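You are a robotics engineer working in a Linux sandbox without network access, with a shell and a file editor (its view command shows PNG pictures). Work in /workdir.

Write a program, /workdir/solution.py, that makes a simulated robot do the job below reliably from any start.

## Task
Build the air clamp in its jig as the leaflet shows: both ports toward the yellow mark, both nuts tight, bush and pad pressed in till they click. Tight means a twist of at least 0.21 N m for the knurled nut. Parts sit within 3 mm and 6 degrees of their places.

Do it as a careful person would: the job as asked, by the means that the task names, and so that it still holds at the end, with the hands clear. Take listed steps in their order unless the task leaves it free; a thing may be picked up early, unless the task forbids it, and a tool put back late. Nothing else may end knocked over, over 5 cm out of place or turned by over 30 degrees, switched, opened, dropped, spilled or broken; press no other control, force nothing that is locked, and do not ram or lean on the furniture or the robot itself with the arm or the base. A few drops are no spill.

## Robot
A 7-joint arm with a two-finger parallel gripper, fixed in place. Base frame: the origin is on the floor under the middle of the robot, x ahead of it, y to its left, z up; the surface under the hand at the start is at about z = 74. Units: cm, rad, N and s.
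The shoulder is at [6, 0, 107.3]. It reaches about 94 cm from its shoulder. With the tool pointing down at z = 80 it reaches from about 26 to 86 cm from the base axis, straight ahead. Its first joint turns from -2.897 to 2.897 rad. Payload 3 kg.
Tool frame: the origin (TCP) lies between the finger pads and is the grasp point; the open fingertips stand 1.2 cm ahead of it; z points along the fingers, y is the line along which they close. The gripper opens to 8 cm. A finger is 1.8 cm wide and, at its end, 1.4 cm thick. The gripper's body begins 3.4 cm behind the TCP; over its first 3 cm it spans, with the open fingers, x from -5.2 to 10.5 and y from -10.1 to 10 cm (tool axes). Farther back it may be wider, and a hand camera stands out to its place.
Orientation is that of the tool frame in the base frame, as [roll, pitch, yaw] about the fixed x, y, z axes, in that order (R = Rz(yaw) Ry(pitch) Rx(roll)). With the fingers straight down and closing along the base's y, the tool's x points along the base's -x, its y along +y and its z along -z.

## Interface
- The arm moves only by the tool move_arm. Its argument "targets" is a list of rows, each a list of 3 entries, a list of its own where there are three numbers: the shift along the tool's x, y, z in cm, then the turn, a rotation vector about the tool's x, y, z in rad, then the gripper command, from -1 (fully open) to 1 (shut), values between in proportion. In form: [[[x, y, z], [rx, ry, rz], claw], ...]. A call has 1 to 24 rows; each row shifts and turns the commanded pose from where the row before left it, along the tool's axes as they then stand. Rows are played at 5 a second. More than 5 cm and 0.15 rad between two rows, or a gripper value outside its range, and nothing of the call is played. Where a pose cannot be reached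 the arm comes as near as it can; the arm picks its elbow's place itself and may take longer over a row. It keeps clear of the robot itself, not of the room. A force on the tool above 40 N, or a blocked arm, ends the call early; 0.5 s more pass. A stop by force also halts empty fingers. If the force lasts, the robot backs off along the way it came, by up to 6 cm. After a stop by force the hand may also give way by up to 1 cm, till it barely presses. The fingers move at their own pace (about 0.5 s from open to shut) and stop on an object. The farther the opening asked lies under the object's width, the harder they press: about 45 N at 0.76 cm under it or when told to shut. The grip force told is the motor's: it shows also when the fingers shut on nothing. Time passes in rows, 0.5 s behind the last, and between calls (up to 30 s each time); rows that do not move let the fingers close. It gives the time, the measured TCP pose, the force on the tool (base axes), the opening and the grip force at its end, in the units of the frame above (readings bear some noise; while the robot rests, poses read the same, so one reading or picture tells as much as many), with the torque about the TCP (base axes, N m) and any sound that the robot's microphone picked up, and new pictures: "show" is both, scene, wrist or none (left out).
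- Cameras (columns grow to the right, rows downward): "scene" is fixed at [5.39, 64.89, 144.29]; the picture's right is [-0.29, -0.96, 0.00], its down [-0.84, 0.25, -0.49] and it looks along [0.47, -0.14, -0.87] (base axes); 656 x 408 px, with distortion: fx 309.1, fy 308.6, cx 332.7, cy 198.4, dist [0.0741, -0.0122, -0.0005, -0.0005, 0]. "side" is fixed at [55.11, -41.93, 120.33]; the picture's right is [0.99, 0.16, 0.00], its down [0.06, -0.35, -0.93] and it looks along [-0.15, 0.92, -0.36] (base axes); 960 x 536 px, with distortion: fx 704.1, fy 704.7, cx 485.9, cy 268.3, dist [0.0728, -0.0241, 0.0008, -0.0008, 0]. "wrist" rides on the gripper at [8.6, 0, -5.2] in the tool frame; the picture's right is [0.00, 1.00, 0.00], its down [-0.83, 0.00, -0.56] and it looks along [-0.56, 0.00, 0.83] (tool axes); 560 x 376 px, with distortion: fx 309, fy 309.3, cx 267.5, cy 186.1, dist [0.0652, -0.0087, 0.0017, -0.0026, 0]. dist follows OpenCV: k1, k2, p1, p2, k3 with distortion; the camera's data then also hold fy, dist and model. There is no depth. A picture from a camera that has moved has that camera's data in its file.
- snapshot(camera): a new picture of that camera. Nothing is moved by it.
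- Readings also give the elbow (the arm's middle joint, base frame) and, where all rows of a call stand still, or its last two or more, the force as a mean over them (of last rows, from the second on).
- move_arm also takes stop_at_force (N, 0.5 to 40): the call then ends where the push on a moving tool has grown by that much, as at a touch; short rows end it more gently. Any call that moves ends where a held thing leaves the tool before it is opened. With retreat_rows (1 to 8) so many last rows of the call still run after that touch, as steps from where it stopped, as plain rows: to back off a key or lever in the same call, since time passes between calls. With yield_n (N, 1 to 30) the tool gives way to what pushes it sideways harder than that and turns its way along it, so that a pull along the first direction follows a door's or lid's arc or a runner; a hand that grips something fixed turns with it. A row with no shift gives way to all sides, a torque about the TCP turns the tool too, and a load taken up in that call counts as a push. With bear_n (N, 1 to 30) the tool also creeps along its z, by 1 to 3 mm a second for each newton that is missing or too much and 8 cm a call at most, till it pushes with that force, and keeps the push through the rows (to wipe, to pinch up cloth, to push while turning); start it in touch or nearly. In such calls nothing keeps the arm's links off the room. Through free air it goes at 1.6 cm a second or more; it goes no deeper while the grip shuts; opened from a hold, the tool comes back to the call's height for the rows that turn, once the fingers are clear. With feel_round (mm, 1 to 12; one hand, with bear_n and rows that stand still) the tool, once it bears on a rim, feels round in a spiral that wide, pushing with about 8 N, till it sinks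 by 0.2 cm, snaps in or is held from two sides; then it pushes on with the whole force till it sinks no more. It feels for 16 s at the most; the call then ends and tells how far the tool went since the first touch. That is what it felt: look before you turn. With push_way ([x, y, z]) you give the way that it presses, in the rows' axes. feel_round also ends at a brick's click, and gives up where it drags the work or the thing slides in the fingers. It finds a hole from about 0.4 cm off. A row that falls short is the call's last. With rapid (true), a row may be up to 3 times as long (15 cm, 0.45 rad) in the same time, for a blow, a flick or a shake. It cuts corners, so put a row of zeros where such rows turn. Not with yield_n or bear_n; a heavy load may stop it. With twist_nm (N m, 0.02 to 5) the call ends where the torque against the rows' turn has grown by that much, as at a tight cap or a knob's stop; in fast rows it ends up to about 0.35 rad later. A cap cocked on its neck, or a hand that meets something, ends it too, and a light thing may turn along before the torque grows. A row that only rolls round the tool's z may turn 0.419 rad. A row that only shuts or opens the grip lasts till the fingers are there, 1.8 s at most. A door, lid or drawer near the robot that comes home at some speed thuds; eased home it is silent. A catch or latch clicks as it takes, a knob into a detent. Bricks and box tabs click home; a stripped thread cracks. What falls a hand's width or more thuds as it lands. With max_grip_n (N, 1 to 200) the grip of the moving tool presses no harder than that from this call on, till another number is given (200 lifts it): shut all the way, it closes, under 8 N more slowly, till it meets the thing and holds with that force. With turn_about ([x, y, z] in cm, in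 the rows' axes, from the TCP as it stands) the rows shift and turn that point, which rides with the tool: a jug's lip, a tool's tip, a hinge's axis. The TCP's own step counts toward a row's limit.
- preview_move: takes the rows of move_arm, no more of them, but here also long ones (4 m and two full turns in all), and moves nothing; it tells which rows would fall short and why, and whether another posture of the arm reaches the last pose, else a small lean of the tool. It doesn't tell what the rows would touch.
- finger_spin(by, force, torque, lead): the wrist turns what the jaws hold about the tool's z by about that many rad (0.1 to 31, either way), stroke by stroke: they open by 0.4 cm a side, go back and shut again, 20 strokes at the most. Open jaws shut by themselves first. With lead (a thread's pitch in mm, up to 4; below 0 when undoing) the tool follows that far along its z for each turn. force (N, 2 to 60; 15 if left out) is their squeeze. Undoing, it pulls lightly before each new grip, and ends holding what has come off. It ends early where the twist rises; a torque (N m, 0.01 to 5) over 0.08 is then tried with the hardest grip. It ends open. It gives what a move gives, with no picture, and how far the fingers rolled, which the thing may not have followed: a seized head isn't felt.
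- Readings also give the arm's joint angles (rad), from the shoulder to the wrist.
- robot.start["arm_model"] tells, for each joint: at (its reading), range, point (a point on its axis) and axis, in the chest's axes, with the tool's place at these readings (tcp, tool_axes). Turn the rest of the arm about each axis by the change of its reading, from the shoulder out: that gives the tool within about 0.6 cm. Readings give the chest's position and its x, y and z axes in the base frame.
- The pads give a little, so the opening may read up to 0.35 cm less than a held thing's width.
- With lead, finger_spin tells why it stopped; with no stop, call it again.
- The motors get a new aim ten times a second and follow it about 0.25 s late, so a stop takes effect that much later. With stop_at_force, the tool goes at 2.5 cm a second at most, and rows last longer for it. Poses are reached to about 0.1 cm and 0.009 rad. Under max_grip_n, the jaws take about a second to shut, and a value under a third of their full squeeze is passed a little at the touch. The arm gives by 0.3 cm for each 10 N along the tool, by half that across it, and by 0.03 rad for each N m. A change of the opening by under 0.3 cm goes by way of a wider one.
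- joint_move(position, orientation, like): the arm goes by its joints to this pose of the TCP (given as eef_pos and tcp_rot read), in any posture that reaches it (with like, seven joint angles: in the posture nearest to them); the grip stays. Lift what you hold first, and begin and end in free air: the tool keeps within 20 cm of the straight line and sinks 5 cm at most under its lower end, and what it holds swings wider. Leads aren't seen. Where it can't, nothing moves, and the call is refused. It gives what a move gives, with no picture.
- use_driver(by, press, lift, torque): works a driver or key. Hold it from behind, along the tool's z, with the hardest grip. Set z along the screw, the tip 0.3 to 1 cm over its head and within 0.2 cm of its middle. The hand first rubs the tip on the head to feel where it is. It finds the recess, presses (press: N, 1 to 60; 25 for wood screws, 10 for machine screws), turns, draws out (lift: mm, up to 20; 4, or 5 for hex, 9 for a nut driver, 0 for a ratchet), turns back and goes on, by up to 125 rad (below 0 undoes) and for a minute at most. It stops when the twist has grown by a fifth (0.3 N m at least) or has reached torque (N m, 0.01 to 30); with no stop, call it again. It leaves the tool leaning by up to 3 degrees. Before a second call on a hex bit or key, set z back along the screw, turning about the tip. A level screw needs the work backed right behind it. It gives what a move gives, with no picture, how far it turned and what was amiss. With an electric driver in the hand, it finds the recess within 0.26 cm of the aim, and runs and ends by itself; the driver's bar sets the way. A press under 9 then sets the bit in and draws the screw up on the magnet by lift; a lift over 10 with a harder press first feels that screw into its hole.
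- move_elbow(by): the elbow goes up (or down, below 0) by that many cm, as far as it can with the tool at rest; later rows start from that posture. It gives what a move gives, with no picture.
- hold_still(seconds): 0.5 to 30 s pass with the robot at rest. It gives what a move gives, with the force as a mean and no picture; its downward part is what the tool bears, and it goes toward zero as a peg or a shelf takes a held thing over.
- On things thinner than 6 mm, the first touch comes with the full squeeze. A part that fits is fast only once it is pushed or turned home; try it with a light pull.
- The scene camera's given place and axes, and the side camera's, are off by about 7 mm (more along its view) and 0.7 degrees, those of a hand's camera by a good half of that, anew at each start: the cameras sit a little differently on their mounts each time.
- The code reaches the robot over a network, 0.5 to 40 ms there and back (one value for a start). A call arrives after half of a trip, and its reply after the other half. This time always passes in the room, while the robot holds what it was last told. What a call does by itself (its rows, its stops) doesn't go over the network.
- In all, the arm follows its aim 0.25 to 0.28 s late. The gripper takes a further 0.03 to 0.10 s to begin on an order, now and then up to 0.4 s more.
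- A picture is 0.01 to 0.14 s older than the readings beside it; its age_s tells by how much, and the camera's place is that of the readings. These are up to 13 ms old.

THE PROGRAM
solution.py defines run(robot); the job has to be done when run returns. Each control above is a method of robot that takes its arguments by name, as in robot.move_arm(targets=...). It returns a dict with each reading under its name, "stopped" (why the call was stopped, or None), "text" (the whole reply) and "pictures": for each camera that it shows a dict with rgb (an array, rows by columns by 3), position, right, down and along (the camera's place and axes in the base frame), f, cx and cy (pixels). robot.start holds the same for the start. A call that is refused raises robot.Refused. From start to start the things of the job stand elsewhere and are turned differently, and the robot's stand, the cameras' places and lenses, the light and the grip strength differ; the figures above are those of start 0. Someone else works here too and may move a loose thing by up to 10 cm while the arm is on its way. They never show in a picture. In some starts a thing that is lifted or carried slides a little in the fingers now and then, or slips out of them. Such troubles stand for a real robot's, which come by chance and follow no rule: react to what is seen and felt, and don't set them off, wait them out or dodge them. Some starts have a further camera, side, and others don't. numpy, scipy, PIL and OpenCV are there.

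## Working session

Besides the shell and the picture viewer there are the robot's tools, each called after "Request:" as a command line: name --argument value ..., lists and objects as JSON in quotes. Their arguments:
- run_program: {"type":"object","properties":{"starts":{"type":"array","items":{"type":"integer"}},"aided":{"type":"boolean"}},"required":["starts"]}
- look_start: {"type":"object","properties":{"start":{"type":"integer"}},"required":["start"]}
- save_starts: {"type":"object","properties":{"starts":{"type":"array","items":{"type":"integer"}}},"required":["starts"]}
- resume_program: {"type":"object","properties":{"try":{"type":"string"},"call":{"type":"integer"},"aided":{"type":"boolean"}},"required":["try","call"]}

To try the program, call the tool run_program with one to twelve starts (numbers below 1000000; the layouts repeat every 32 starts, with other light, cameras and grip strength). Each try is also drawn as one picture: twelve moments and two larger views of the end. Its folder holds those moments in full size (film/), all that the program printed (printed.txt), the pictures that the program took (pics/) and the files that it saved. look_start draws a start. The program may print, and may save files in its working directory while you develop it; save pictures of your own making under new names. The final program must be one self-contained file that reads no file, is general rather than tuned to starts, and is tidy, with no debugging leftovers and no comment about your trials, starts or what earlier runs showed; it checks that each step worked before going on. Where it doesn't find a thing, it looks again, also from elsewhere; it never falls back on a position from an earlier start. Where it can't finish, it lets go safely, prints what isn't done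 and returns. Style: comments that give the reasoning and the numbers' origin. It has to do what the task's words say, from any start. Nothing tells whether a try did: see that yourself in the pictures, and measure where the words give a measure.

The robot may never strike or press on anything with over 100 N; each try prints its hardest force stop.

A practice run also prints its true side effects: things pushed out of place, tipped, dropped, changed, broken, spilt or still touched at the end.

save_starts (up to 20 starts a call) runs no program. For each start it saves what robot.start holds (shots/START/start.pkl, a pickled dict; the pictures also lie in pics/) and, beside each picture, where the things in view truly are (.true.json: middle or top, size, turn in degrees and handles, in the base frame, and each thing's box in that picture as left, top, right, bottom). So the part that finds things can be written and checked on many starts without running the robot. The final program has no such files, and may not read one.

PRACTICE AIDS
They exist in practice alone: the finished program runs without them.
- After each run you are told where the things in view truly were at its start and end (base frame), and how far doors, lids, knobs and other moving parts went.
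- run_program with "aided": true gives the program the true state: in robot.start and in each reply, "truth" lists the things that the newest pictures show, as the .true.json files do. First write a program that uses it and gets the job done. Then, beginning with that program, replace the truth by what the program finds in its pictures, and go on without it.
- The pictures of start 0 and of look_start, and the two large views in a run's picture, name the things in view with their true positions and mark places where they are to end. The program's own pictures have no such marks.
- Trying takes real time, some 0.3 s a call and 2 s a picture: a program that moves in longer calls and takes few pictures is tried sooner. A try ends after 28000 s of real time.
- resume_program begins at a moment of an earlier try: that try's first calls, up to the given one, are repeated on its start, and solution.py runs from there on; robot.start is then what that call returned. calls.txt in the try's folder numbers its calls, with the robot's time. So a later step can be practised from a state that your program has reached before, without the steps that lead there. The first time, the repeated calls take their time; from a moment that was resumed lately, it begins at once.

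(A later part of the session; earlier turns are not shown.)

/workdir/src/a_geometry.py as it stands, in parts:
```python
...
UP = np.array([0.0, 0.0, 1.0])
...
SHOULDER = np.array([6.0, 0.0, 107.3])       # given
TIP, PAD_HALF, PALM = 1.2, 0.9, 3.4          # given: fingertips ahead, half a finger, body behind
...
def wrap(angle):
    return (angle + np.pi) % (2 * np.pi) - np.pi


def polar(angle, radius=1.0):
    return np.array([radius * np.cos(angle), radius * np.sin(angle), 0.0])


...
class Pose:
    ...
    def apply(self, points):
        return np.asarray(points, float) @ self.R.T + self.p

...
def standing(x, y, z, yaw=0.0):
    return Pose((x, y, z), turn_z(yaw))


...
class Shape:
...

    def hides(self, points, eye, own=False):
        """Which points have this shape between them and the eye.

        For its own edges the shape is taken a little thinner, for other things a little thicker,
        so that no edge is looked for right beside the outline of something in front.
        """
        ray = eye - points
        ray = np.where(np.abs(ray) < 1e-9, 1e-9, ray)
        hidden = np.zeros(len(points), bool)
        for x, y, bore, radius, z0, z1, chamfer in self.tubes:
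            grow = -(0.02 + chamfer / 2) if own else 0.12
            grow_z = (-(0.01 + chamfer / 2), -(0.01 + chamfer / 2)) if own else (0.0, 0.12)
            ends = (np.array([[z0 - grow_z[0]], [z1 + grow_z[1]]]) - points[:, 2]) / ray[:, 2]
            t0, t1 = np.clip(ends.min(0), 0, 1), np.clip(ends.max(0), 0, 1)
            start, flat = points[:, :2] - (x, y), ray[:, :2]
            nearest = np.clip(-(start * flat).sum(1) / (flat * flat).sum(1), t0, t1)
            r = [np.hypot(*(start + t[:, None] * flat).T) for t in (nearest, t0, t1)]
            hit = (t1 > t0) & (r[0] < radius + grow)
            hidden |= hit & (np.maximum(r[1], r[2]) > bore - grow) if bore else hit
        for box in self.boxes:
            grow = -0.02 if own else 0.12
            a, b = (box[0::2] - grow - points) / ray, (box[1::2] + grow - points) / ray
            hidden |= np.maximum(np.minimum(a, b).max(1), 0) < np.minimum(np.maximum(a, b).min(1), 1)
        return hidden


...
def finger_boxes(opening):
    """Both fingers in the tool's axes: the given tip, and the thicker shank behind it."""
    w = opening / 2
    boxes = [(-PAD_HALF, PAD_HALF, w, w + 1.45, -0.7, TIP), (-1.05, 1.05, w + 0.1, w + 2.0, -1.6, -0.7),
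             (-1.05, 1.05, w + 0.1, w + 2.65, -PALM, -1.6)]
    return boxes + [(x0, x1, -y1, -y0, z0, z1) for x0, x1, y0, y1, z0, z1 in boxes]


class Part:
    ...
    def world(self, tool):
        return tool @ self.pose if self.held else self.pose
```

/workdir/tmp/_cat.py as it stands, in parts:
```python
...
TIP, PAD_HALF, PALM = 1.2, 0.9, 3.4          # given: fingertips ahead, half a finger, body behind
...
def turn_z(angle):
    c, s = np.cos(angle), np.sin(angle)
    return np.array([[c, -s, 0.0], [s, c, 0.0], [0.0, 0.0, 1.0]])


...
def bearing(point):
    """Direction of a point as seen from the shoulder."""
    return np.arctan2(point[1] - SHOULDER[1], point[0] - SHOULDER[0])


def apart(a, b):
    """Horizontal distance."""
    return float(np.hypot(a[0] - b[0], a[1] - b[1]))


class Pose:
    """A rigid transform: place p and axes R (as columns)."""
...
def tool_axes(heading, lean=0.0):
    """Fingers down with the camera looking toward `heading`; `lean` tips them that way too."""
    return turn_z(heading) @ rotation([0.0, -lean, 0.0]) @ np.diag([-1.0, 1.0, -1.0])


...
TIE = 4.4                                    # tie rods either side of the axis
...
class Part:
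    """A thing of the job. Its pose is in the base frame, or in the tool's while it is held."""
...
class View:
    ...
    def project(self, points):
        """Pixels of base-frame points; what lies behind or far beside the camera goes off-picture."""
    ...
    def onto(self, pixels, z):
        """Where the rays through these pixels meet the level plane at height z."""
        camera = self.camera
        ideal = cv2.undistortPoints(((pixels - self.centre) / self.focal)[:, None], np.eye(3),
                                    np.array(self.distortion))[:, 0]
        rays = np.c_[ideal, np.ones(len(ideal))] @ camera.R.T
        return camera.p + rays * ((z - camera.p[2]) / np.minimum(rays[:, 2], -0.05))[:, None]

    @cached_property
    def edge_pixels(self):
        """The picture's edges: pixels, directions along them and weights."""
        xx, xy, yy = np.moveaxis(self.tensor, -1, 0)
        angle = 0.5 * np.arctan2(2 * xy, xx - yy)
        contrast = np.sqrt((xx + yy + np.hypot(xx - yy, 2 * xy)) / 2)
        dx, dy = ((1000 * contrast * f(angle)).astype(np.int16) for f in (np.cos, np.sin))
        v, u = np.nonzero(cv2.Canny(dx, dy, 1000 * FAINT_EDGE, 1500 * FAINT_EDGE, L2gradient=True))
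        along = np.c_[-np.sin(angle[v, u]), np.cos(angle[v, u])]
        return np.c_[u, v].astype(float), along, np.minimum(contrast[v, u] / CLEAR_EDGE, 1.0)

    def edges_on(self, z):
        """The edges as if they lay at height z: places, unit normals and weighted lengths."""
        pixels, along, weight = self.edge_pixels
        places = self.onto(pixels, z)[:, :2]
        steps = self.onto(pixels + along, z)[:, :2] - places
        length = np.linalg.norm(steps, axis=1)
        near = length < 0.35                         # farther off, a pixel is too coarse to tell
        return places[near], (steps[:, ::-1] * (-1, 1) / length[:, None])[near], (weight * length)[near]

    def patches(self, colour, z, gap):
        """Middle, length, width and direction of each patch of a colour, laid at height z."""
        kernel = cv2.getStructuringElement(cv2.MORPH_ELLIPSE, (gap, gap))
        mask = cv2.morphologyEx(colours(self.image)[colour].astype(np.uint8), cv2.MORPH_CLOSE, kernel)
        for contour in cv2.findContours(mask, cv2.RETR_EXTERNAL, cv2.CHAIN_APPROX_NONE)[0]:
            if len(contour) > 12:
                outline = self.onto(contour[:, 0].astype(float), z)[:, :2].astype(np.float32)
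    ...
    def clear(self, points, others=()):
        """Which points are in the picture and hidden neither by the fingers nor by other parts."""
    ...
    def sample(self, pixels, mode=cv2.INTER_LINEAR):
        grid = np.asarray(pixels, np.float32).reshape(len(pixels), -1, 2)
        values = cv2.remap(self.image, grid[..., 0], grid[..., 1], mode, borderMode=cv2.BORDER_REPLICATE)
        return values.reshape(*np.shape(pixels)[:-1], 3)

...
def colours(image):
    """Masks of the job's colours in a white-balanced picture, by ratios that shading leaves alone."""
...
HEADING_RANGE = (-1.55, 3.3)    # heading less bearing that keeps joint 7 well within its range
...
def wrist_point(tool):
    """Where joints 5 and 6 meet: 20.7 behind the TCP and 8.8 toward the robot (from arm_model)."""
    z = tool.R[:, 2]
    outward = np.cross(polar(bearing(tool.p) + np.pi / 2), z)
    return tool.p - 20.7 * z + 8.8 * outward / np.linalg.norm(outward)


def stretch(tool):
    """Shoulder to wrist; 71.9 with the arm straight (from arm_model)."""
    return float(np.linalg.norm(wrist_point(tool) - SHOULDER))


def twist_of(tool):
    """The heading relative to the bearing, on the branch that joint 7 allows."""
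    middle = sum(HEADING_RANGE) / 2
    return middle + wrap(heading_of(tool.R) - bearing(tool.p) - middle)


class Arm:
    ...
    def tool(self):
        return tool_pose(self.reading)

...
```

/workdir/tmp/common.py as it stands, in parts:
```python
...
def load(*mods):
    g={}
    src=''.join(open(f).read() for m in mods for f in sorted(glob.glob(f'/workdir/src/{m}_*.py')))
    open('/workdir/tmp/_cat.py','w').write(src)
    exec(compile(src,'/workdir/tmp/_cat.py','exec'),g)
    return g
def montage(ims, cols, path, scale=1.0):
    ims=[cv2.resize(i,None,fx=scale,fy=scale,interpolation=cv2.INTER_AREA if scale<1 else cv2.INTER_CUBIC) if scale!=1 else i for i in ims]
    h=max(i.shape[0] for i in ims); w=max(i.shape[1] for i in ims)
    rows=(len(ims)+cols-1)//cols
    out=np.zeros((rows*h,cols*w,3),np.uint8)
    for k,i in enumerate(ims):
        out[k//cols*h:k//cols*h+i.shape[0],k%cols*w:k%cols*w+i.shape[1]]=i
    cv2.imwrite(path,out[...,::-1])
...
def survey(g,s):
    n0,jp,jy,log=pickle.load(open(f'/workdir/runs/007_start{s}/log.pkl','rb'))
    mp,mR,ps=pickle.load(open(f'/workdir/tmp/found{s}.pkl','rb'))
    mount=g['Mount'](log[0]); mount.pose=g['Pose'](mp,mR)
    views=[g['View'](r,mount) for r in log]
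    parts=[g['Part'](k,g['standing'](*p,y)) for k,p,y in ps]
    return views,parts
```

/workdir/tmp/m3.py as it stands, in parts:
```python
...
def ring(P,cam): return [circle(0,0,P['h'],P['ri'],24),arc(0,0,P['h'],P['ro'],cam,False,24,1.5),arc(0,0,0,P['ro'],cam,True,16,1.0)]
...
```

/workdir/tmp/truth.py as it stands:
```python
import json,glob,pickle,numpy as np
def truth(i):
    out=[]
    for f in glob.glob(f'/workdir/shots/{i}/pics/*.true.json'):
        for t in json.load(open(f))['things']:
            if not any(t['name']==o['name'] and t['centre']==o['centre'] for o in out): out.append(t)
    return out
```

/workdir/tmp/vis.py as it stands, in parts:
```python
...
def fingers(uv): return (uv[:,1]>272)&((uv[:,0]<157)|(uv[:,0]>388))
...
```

View /workdir/tmp/o.png

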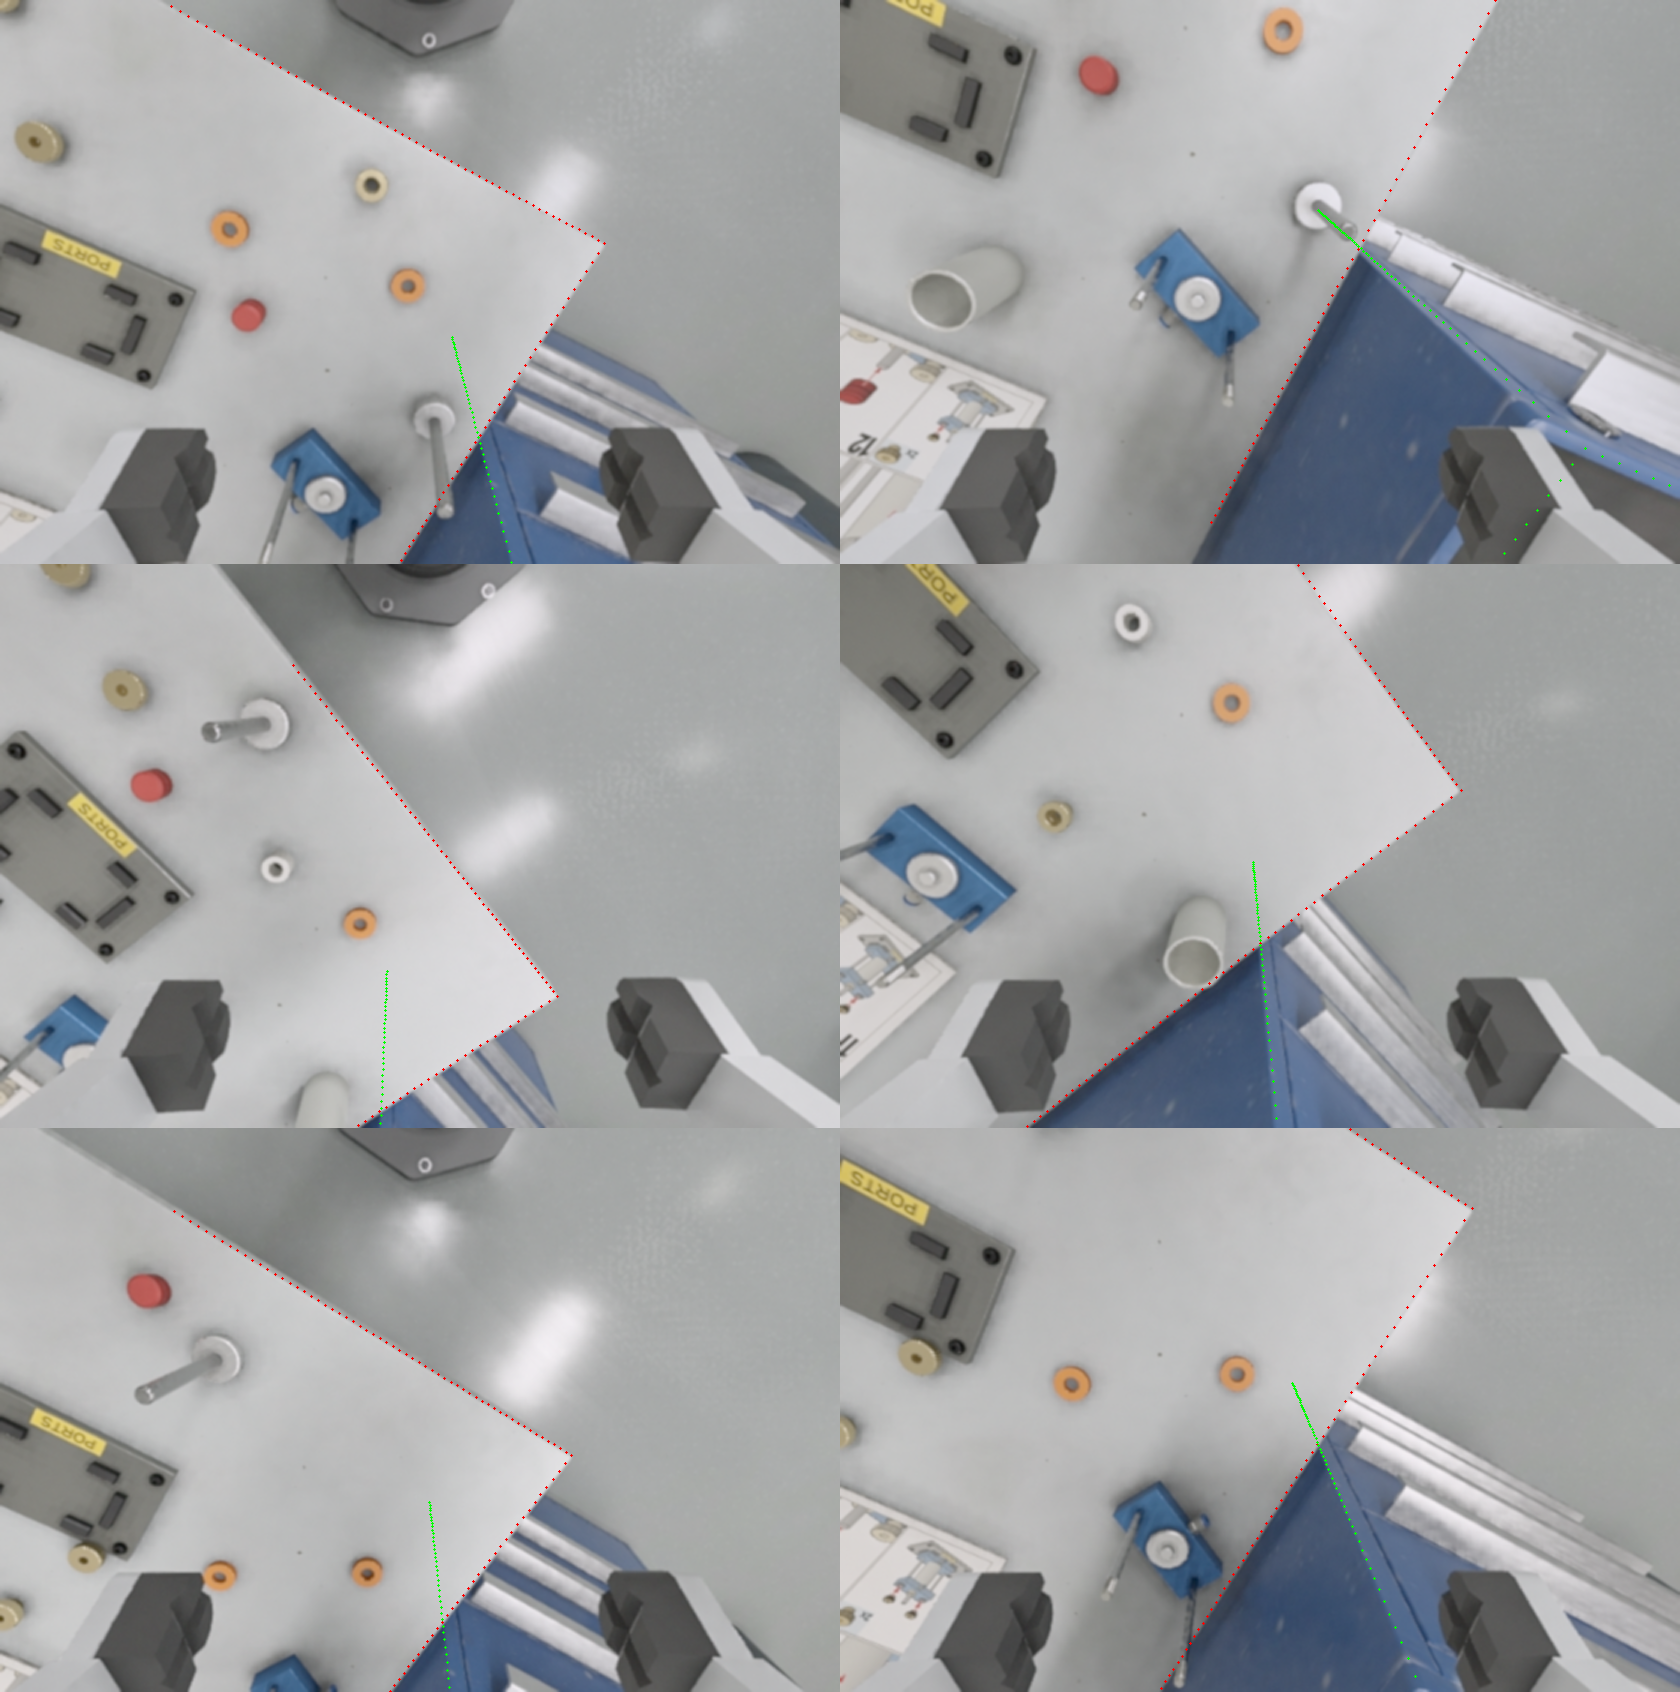

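```bash
cd /workdir && cat > src/d_room.py <<'E'


# ---------------------------------------------------------------------------------------- room

def find_line(views, origin, outward, bench_z):
    """The nearest long straight edge at bench level, 12 to 60 cm from the origin in about that
    direction. Returns a frame on it (y pointing outward) and the edge's points along it, or None."""
    places, normals, lengths = (np.concatenate(c) for c in zip(*(v.edges_on(bench_z) for v in views)))
    places, bins, best = places - origin[:2], np.arange(12.0, 60.0, 0.2), (0.0, None, None)
    for angle in outward + np.arange(-0.3, 0.3, 0.006):
        normal = polar(angle)[:2]
        aligned = np.abs(normals @ normal) > 0.98
        votes = np.convolve(np.histogram(places[aligned] @ normal, bins, weights=lengths[aligned])[0],
                            (1, 1, 1), "same")
        if votes.max() > best[0]:
            best = votes.max(), angle, bins[np.argmax(votes > 0.6 * votes.max())] + 0.2
    length, angle, distance = best
    if length < 12.0:
        return None
    frame = standing(*(origin + polar(angle, distance))[:2], bench_z, angle - np.pi / 2)
    local = frame.local(np.c_[places + origin[:2], np.full(len(places), bench_z)])
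    on_line = (np.abs(local[:, 1]) < 0.4) & (np.abs(normals @ frame.R[:2, 1]) > 0.98)
    return frame, local[on_line, 0]


def sheet(frame, x0, x1, profile, radius):
    """Spheres covering the surface swept by a profile of (y, z) corners from x0 to x1."""
    section = np.vstack([np.linspace(a, b, int(np.hypot(*np.subtract(a, b)) / 1.5) + 2)
                         for a, b in zip(profile, profile[1:])])
    points = np.array([(x, y, z) for x in np.linspace(x0, x1, int((x1 - x0) / 1.5) + 2) for y, z in section])
    return np.c_[frame.apply(points), np.full(len(points), radius)]


class Room:
    """The bench's borders and what stands on them: the leaflet behind, a cabinet at a side."""
    LEAFLET = (42.0, 19.3, 26.5)             # wide, leaning back, high
    CABINET = (1.7, 25.5)                    # its wall beyond the bench's edge, its top over the bench

    def __init__(self, views, jig):
        self.z, self.borders, obstacles = jig.pose.p[2], [], [np.zeros((0, 4))]
        for quarter in range(4):
            line = find_line(views, jig.pose.p, jig.pose.yaw + quarter * np.pi / 2, self.z)
            if line is None:
                continue
            frame, along = line
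            self.borders.append(frame)
            if quarter == 1:
                obstacles.append(self._leaflet(frame, along))
            elif quarter != 3:
                obstacles += self._cabinet(frame, views)
        self.spheres = np.vstack(obstacles)

    def _leaflet(self, frame, along):
        """Covers every stretch of the leaflet's width that holds about all of the foot line."""
        width, depth, height = self.LEAFLET
        starts = np.arange(-60.0, 20.0, 0.5)
        held = ((along > starts[:, None]) & (along < starts[:, None] + width)).sum(1)
        likely = starts[held >= 0.98 * held.max()]
        return sheet(frame, likely.min(), likely.max() + width, [(0.0, 0.0), (depth, height)], 0.5)

    def _cabinet(self, frame, views):
        """A cabinet shows as blue just beyond the edge; its drawer handles stand 4 cm proud."""
        gap, height = self.CABINET
        along = np.arange(-45.0, 45.0)
        points = frame.apply(np.c_[along, np.full((len(along), 2), (2.5, 0.0))])
        blue = seen = 0
        for view in views:
            shown = view.clear(points)
            blue, seen = blue + shown * colours(view.sample(view.project(points)))["blue"], seen + shown
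        there = along[blue > 0.5 * seen]
        if len(there) < 8:
            return []
        profile = [(gap, 0.0), (gap, height), (gap + 15.0, height)]
        return [sheet(frame, there.min() - 6.0, there.max() + 6.0, profile, 0.7)]

    def inset(self, points):
        """How far inside the nearest border the points lie."""
        return np.min([-border.local(points)[..., 1] for border in self.borders]
                      + [np.full(np.shape(points)[:-1], 99.0)], axis=0)


# The hand in the tool's axes, from the given spans and from side pictures of it.
HAND = np.array([
    (-2.1, 2.1, -10.4, 10.4, -5.0, -PALM), (-2.7, 2.7, -10.4, 10.4, -7.0, -5.0),
    (-3.2, 3.2, -10.4, 10.4, -10.0, -7.0), (-5.2, -2.6, -1.5, 1.5, -7.8, -4.4),          # body, plug
    (7.3, 10.8, -1.3, 1.3, -7.5, -4.2), (3.0, 7.3, -1.3, 1.3, -10.0, -5.5),              # camera, stalk
    (-4.5, 4.5, -4.5, 4.5, -16.0, -10.0), (-3.0, 3.0, -10.0, 11.0, -16.0, -10.0)])       # flange, cable
HAND_CORNERS = np.array([(box[i], box[j], box[k]) for box in HAND for i in (0, 1) for j in (2, 3) for k in (4, 5)])
WRIST_RADIUS = 6.0


def box_gap(boxes, spheres):
    """Least distance between boxes and spheres (x, y, z, radius) in the same axes."""
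    if not len(spheres):
        return np.inf
    boxes = np.asarray(boxes)[:, None]
    out = np.maximum(boxes[..., 0::2] - spheres[:, :3], spheres[:, :3] - boxes[..., 1::2])
    distance = np.linalg.norm(np.maximum(out, 0), axis=2) + np.minimum(out.max(2), 0)
    return float((distance - spheres[:, 3]).min())


def spheres_in(frame, spheres, reach):
    local = np.c_[frame.local(spheres[:, :3]), spheres[:, 3]]
    return local[np.abs(local[:, :3]).max(1) < reach]


def clearance(tool, opening, spheres, bench_z, own=None):
    """Least gap between hand or wrist and the obstacles. `own` is the part between the fingers."""
    every = spheres if own is None else np.vstack([spheres, own])
    wrist = wrist_point(tool)
    forearm = SHOULDER + UP * 15.0 - wrist           # the elbow is never lower than that
    links = np.vstack([np.linspace(tool.apply((0, 0, -20.7)), wrist, 3),
                       wrist + np.outer((5, 10, 15), forearm / np.linalg.norm(forearm))])
    tall = every[every[:, 2] > links[:, 2].min() - WRIST_RADIUS - 3.0]
    return min(box_gap(finger_boxes(opening), spheres_in(tool, spheres, 10.0)),
               box_gap(HAND, spheres_in(tool, every, 18.0)),
               tool.apply(HAND_CORNERS)[:, 2].min() - bench_z,
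               links[:, 2].min() - WRIST_RADIUS - bench_z,
               (np.linalg.norm(tall[:, None, :3] - links, axis=2) - tall[:, 3:]).min(initial=99) - WRIST_RADIUS)
E
python3 - <<'E'
p='/workdir/src/a_geometry.py'; s=open(p).read()
s=s.replace('''    def hides(self, points, eye, own=False):''','''    @cached_property
    def spheres(self):
        """The surface as spheres (x, y, z, radius), for keeping the hand clear of it."""
        def spaced(a, b, step=0.6):
            return np.linspace(a, b, int((b - a) / step) + 2)

        found = []
        for x, y, _, radius, z0, z1, _ in self.tubes:
            if radius < 0.7:
                found += [(x, y, z, radius) for z in spaced(z0, z1 - radius / 2, 0.4)]
            else:
                found += [(x + radius * np.cos(a), y + radius * np.sin(a), z, 0.0)
                          for a in spaced(0, 2 * np.pi, 0.6 / radius)[1:] for z in spaced(z0, z1, 1.0)]
                found.append((x, y, z1, 0.0))
        for x0, x1, y0, y1, z0, z1 in self.boxes:
            found += [(x, y, z1, 0.0) for x in spaced(x0, x1, 0.9) for y in spaced(y0, y1, 0.9)]
        return np.array(found)

    def hides(self, points, eye, own=False):''')
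s=s.replace('''        return tool @ self.pose if self.held else self.pose
''','''        return tool @ self.pose if self.held else self.pose

    def spheres(self, pose=None):
        spheres = self.shape.spheres
        return np.c_[(pose or self.pose).apply(spheres[:, :3]), spheres[:, 3]]
''')
open(p,'w').write(s)
E
cat > tmp/t8.py <<'E'
from common import *
g=load('a','b','c','d'); globals().update(g)
for s in range(32,44):
    views,parts=survey(g,s); jig=parts[0]
    t=time.time(); room=Room(views,jig); t=time.time()-t
    L=jig.pose.local(room.spheres[:,:3]); lf=L[room.spheres[:,3]==0.5]; cb=L[room.spheres[:,3]==0.7]
    foot=lf[lf[:,2]<0.1]
    print(s,'%.1f'%t,[(round(np.degrees(wrap(b.yaw-jig.pose.yaw)),1).item(),round(-b.local(jig.pose.p)[1],1).item()) for b in room.borders],'leaf',foot[0,:2],foot[-1,:2],'cab',cb.min(0)[1:2],cb.max(0)[:2])
E
cd tmp && python3 t8.py
```

```text
32 1.4 [(-89.7, 39.2), (1.0, 22.0), (90.0, 39.4), (-180.0, 25.8)] leaf [-22.89  21.59] [23.1  22.42] cab [-8.] [-41.1  39. ]
33 1.4 [(-90.3, 39.2), (-1.0, 21.2), (90.0, 39.4), (179.7, 25.8)] leaf [-10.62  21.39] [33.88 20.59] cab [-7.] [-41.1  44. ]
34 1.5 [(-90.3, 39.4), (3.1, 22.0), (90.0, 39.4), (-180.0, 25.8)] leaf [-31.14  20.35] [15.29 22.86] cab [-9.] [-41.1  37. ]
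35 1.4 [(-90.0, 39.2), (-3.4, 21.6), (90.0, 39.4), (-180.0, 25.8)] leaf [-20.67  22.88] [24.25 20.18] cab [-8.] [-41.1  39. ]
36 1.5 [(-90.3, 39.4), (-0.7, 21.4), (90.0, 39.4), (-180.0, 25.8)] leaf [-24.24  21.69] [20.76 21.15] cab [-7.] [-41.1  41. ]
37 1.7 [(-90.0, 39.2), (2.1, 18.6), (90.0, 39.4), (-180.0, 25.8)] leaf [-26.65  17.65] [19.82 19.33] cab [-7.] [-41.1  45. ]
38 1.4 [(-90.0, 39.2), (2.4, 21.4), (90.0, 39.2), (-180.0, 25.8)] leaf [-23.38  20.44] [21.08 22.3 ] cab [-8.] [-40.9  37. ]
39 1.6 [(-90.3, 39.2), (2.8, 15.8), (90.0, 39.4), (179.7, 25.8)] leaf [-26.23  14.56] [19.22 16.74] cab [-7.] [-41.1  42. ]
40 1.5 [(-90.0, 39.4), (1.0, 15.8), (90.0, 39.4), (-180.0, 25.8)] leaf [-11.78  15.59] [33.71 16.41] cab [-7.] [-41.1  38. ]
41 1.2 [(-90.0, 39.2), (-1.7, 21.0), (90.0, 39.4), (-180.0, 25.8)] leaf [-20.36  21.62] [24.62 20.27] cab [-9.] [-41.1  33. ]
42 1.5 [(-90.3, 39.2), (4.1, 20.6), (90.0, 39.4), (-180.0, 25.8)] leaf [-28.41  18.6 ] [16.47 21.84] cab [-8.] [-41.1  38. ]
43 1.5 [(-90.3, 39.2), (0.7, 20.4), (90.0, 39.4), (-180.0, 25.8)] leaf [-24.24  20.11] [20.75 20.65] cab [-10.] [-41.1  31. ]
```

```bash
cd /workdir && python3 - <<'E'
p='/workdir/src/d_room.py'; s=open(p).read()
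s=s.replace('''    return min(box_gap(finger_boxes(opening), spheres_in(tool, spheres, 10.0)),''','''    # The grips set how low the fingertips go; only what stands higher than they do is in their way.
    tips = tool.apply([(-PAD_HALF, 0, TIP), (PAD_HALF, 0, TIP)])[:, 2].min()
    return min(box_gap(finger_boxes(opening), spheres_in(tool, spheres[spheres[:, 2] > tips], 10.0)),''')
open(p,'w').write(s)
E
cat > src/e_plan.py <<'E'


# --------------------------------------------------------------------------------------- grips

LEANS = (0.0, -0.15, 0.15, -0.3, 0.3, -0.45, -0.6, -0.75)
ROOMY, TIGHT = 1.2, 0.25        # more clearance than ROOMY earns nothing; under TIGHT is refused


class Grip:
    """How a kind of part is held: across `width`, the fingertips `tips` above its underside.

    A round part is gripped on its axis from any side. A block is gripped at one of its `spots`
    along its length, with the hand at one of `turns` to it. `play` is the gap at each open finger.
    """

    def __init__(self, width, tips, play=0.6, leans=LEANS, spots=(0.0,), turns=None):
        self.width, self.tips, self.play = width, tips, play
        self.leans, self.spots, self.turns = leans, spots, turns

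    def tool(self, pose, spot, heading, lean):
        """A leaning finger reaches lowest with one corner, so the grip moves toward that corner."""
        R = tool_axes(heading, lean)
        anchor = np.array([PAD_HALF * np.clip(lean / 0.785, -1, 1), 0.0, TIP])
        rise = (PAD_HALF - abs(anchor[0])) * np.sin(abs(lean))
        return Pose(pose.apply((spot, 0.0, self.tips + rise)) - R @ anchor, R)

    def ways(self, pose):
        """Each way to hold the part: what stays the same while it is carried, the tool, a cost."""
        for lean in self.leans:
            for spot in self.spots:
                if self.turns is None:
                    for heading in np.arange(36) * np.pi / 18:
                        yield lean, self.tool(pose, spot, heading, lean), 0.8 * abs(lean)
                for turn, cost in self.turns or ():
                    yield ((lean, spot, turn), self.tool(pose, spot, pose.yaw + turn, lean),
                           cost + 0.8 * abs(lean))


GRIPS = {
    # The body cannot be reached between the tie rods, so the block is lifted by one of them;
    # closing along the line of the rods lets the pads, not friction, bear its overhang.
    "rear block": Grip(0.76, 10.4, 0.8, LEANS[:5], (-TIE, TIE),
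                       [(side + off, abs(off)) for side in (-np.pi / 2, np.pi / 2) for off in (0, -0.4, 0.4)]),
    # 3 cm off the middle the fingers miss the port and the hand's body misses the piston rod.
    "front block": Grip(4.96, 0.8, 0.6, LEANS[:7], (-3.1, 3.1), [(0.0, 0.0), (np.pi, 0.0)]),
    "ring": Grip(3.0, 0.12, 0.5, LEANS + (-0.82,)),
    "barrel": Grip(4.66, 6.3),
    "piston": Grip(1.16, 9.8, 0.8),
    "spacer": Grip(2.4, 0.9),
    "bush": Grip(2.64, 1.5),
    "washer": Grip(2.3, -0.15, 0.5, LEANS[:5]),
    "nut": Grip(2.96, 0.75, 0.5),
    "pad": Grip(2.6, 0.6),
}


def reachable(tool):
    """Within the arm's stretch, off the robot's own body, and with the wrist joints mid-range."""
    outward, sideways, _ = turn_z(bearing(tool.p)).T @ tool.R[:, 2]
    return (stretch(tool) < 71.0 and apart(wrist_point(tool), SHOULDER) > 22.0 and outward > -0.35
            and abs(sideways) < 0.36 and HEADING_RANGE[0] <= twist_of(tool) <= HEADING_RANGE[1])


def grip_options(part, pose, play, spheres, bench_z):
    """For the part standing at `pose`: the best tool pose for each way of holding it, with a merit."""
    grip, own, options = GRIPS[part.kind], part.spheres(pose), {}
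    spheres = spheres[np.hypot(*(spheres[:, :2] - pose.p[:2]).T) < 48.0]
    for key, tool, cost in grip.ways(pose):
        cost += 0.04 * abs(twist_of(tool) - sum(HEADING_RANGE) / 2)
        if not reachable(tool) or (key in options and options[key][0] >= ROOMY - cost):
            continue
        gap = clearance(tool, grip.width + 2 * play, spheres, bench_z, own)
        merit = min(gap, ROOMY) - cost
        if gap > TIGHT and (key not in options or merit > options[key][0]):
            options[key] = merit, tool
    return options


def pairings(take, put):
    """The ways of holding that suit both ends of a carry, best first: (merit, take pose, put pose)."""
    pairs = [(min(take[key][0], put[key][0]) + 0.2 * max(take[key][0], put[key][0]), take[key][1], put[key][1])
             for key in take if key in put]
    return sorted(pairs, key=lambda pair: -pair[0])
E
cat > tmp/t9.py <<'E'
from common import *
g=load('a','b','c','d','e'); globals().update(g)
STEPS=[('rear block',0,1.0,0),('ring',0,3.5,0),('barrel',0,3.0,0),('piston',0,4.3,0),('spacer',0,5.85,6.3),('ring',0,7.85,5.0),('front block',0,10.4,0),('bush',0,11.6,0),('washer',-TIE,13,.25),('washer',TIE,13,.25),('nut',-TIE,13.4,0),('nut',TIE,13.4,0),('pad',0,15.7,0)]
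for s in map(int,sys.argv[1:]):
    views,parts=survey(g,s); jig=parts[0]; room=Room(views,jig)
    h=[p for p in parts if p.kind=='holder'][0]
    parts+=[Part('washer',h.pose@standing(x,0,1.8)) for x in (-2.2,2.2)]
    out=[]; t=time.time()
    for kind,x,z,up in STEPS:
        best=None
        for p in parts:
            if p.kind!=kind or p.fitted: continue
            sp=np.vstack([room.spheres]+[o.spheres() for o in parts if o is not p])
            take=grip_options(p,p.pose,GRIPS[kind].play,sp,74); put=grip_options(p,jig.pose@standing(x,0,z+up),0.25,sp,74)
            pr=pairings(take,put)
            c=(pr[0][0] if pr else -9,p,pr,len(take),len(put))
            if best is None or c[0]>best[0]: best=c
        m,p,pr,a,b=best
        out.append('%s %.1f/%.2f'%(kind[:4],m,np.arccos(-pr[0][1].R[2,2])) if pr else f'[{kind} NONE {a} {b}]')
        p.pose=jig.pose@standing(x,0,z); p.fitted=True
    print(s,'%.0fs'%(time.time()-t),' '.join(out))
E
cd tmp && (python3 t9.py 32 33 34 35 36 37 > a.txt & python3 t9.py 38 39 40 41 42 43 > b.txt; wait; cat a.txt b.txt)
```

```text
38 8s rear 1.4/0.00 [ring NONE 4 0] barr 1.2/0.00 pist 1.4/0.00 spac 0.7/0.30 ring 0.6/0.30 fron 0.8/0.30 bush 0.8/0.45 wash 1.2/0.00 wash 1.2/0.00 nut 1.4/0.00 nut 1.4/0.00 pad 1.2/0.00
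39 8s rear 1.3/0.00 [ring NONE 7 0] barr 1.2/0.00 pist 1.4/0.00 spac 0.7/0.30 ring 0.7/0.60 fron 1.1/0.30 bush 0.8/0.45 wash 0.8/0.15 wash 1.1/0.00 nut 1.4/0.00 nut 1.4/0.00 pad 1.1/0.15
40 8s rear 1.3/0.00 [ring NONE 9 0] barr 1.2/0.00 pist 1.4/0.00 spac 0.7/0.30 ring 0.7/0.45 fron 1.1/0.30 bush 0.8/0.45 wash 1.3/0.00 wash 1.2/0.00 nut 1.4/0.00 nut 1.4/0.00 pad 1.2/0.00
41 8s rear 0.7/0.15 [ring NONE 9 0] barr 1.2/0.00 pist 1.4/0.00 spac 0.7/0.30 ring 0.7/0.45 [front block NONE 10 4] bush 0.8/0.45 wash 1.3/0.00 wash 1.1/0.15 nut 0.5/0.30 [nut NONE 0 6] pad 1.2/0.00
42 7s rear 1.4/0.00 [ring NONE 7 0] barr 1.2/0.00 pist 1.4/0.00 spac 0.7/0.30 ring 0.7/0.45 fron 1.0/0.15 bush 0.8/0.45 wash 1.3/0.00 wash 1.3/0.00 nut 1.4/0.00 nut 1.4/0.00 pad 1.2/0.00
43 9s rear 1.4/0.00 [ring NONE 9 0] barr 1.2/0.00 pist 1.4/0.00 spac 0.7/0.30 ring 0.7/0.45 fron 1.1/0.30 bush 0.8/0.45 wash 1.3/0.00 wash 1.2/0.00 nut 1.4/0.00 nut 1.4/0.00 pad 1.2/0.00Traceback (most recent call last):
  File "/workdir/tmp/t9.py", line 18, in <module>
    m,p,pr,a,b=best
    ^^^^^^^^^^
TypeError: cannot unpack non-iterable NoneType object
```

```bash
cd /workdir && cat > tmp/t10.py <<'E'
from common import *
g=load('a','b','c','d','e'); globals().update(g)
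rear=Part('rear block',standing(60,0,75,-np.pi/2)); sp=rear.spheres(); ring=standing(60,0,77.5)
for lean in (-0.6,-0.7,-0.785,-0.85,-0.9):
  for op in (3.0,3.5):
    tool=GRIPS['ring'].tool(ring,0,np.pi,lean)
    tips = tool.apply([(-PAD_HALF, 0, TIP), (PAD_HALF, 0, TIP)])[:, 2].min()
    L=spheres_in(tool,sp[sp[:,2]>tips],18)
    print(lean,op,tool.p-ring.p,np.array([box_gap([b],L) for b in finger_boxes(op)[:3]]),np.array([box_gap([b],L) for b in HAND]),'bench',(tool.apply(HAND_CORNERS)[:,2].min()-77.5).round(2), wrist_point(tool)-ring.p)
E
cd tmp && python3 t10.py
python3 - <<'E'
import sys; sys.path.insert(0,'/workdir/tmp')
from common import *
log=pickle.load(open('/workdir/runs/006_start0/log.pkl','rb'))
im=cv2.imread('/workdir/start0/pics/000_side.png')[...,::-1]
a=cv2.resize(im[90:200,260:370],None,fx=6,fy=6,interpolation=cv2.INTER_CUBIC)
b=[cv2.resize(log[k]['pictures']['wrist']['rgb'][230:,100:440],None,fx=2.2,fy=2.2,interpolation=cv2.INTER_CUBIC) for k in (-3,-2)]
montage([a,np.vstack(b)],2,'/workdir/tmp/o.png')
E
```

```text
-0.6 3.0 [-0.11  0.    1.62] [ 0.98  0.52 -0.07] [-0.04  0.33  1.05  5.18  3.41  2.72  2.41  3.07] bench 2.31 [-19.06   0.    13.73]
-0.6 3.5 [-0.11  0.    1.62] [ 0.82  0.27 -0.19] [-0.04  0.33  1.05  5.18  3.41  2.72  2.41  3.07] bench 2.31 [-19.06   0.    13.73]
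-0.7 3.0 [-0.16  0.    1.62] [0.98 0.52 0.09] [0.39 0.95 1.84 5.23 3.04 2.72 3.19 3.98] bench 1.63 [-20.23   0.    11.78]
-0.7 3.5 [-0.16  0.    1.62] [0.82 0.27 0.02] [0.39 0.95 1.84 5.23 3.04 2.72 3.19 3.98] bench 1.63 [-20.23   0.    11.78]
-0.785 3.0 [-0.21  0.    1.61] [0.98 0.53 0.27] [0.75 1.46 2.52 5.19 2.84 2.72 3.93 4.79] bench 1.04 [-21.07   0.    10.03]
-0.785 3.5 [-0.21  0.    1.61] [0.82 0.28 0.22] [0.75 1.46 2.52 5.19 2.84 2.72 3.93 4.79] bench 1.04 [-21.07   0.    10.03]
-0.85 3.0 [-0.31  0.    1.59] [0.98 0.55 0.47] [1.1  1.9  3.08 5.21 2.74 2.72 4.58 5.46] bench 0.59 [-21.67   0.     8.64]
-0.85 3.5 [-0.31  0.    1.59] [0.82 0.31 0.44] [1.1  1.9  3.08 5.21 2.74 2.72 4.58 5.46] bench 0.59 [-21.67   0.     8.64]
-0.9 3.0 [-0.38  0.    1.57] [0.98 0.58 0.63] [1.36 2.24 3.5  5.22 2.72 2.73 5.1  5.97] bench 0.23 [-22.07   0.     7.54]
-0.9 3.5 [-0.38  0.    1.57] [0.82 0.35 0.6 ] [1.36 2.24 3.5  5.22 2.72 2.73 5.1  5.97] bench 0.23 [-22.07   0.     7.54]
```

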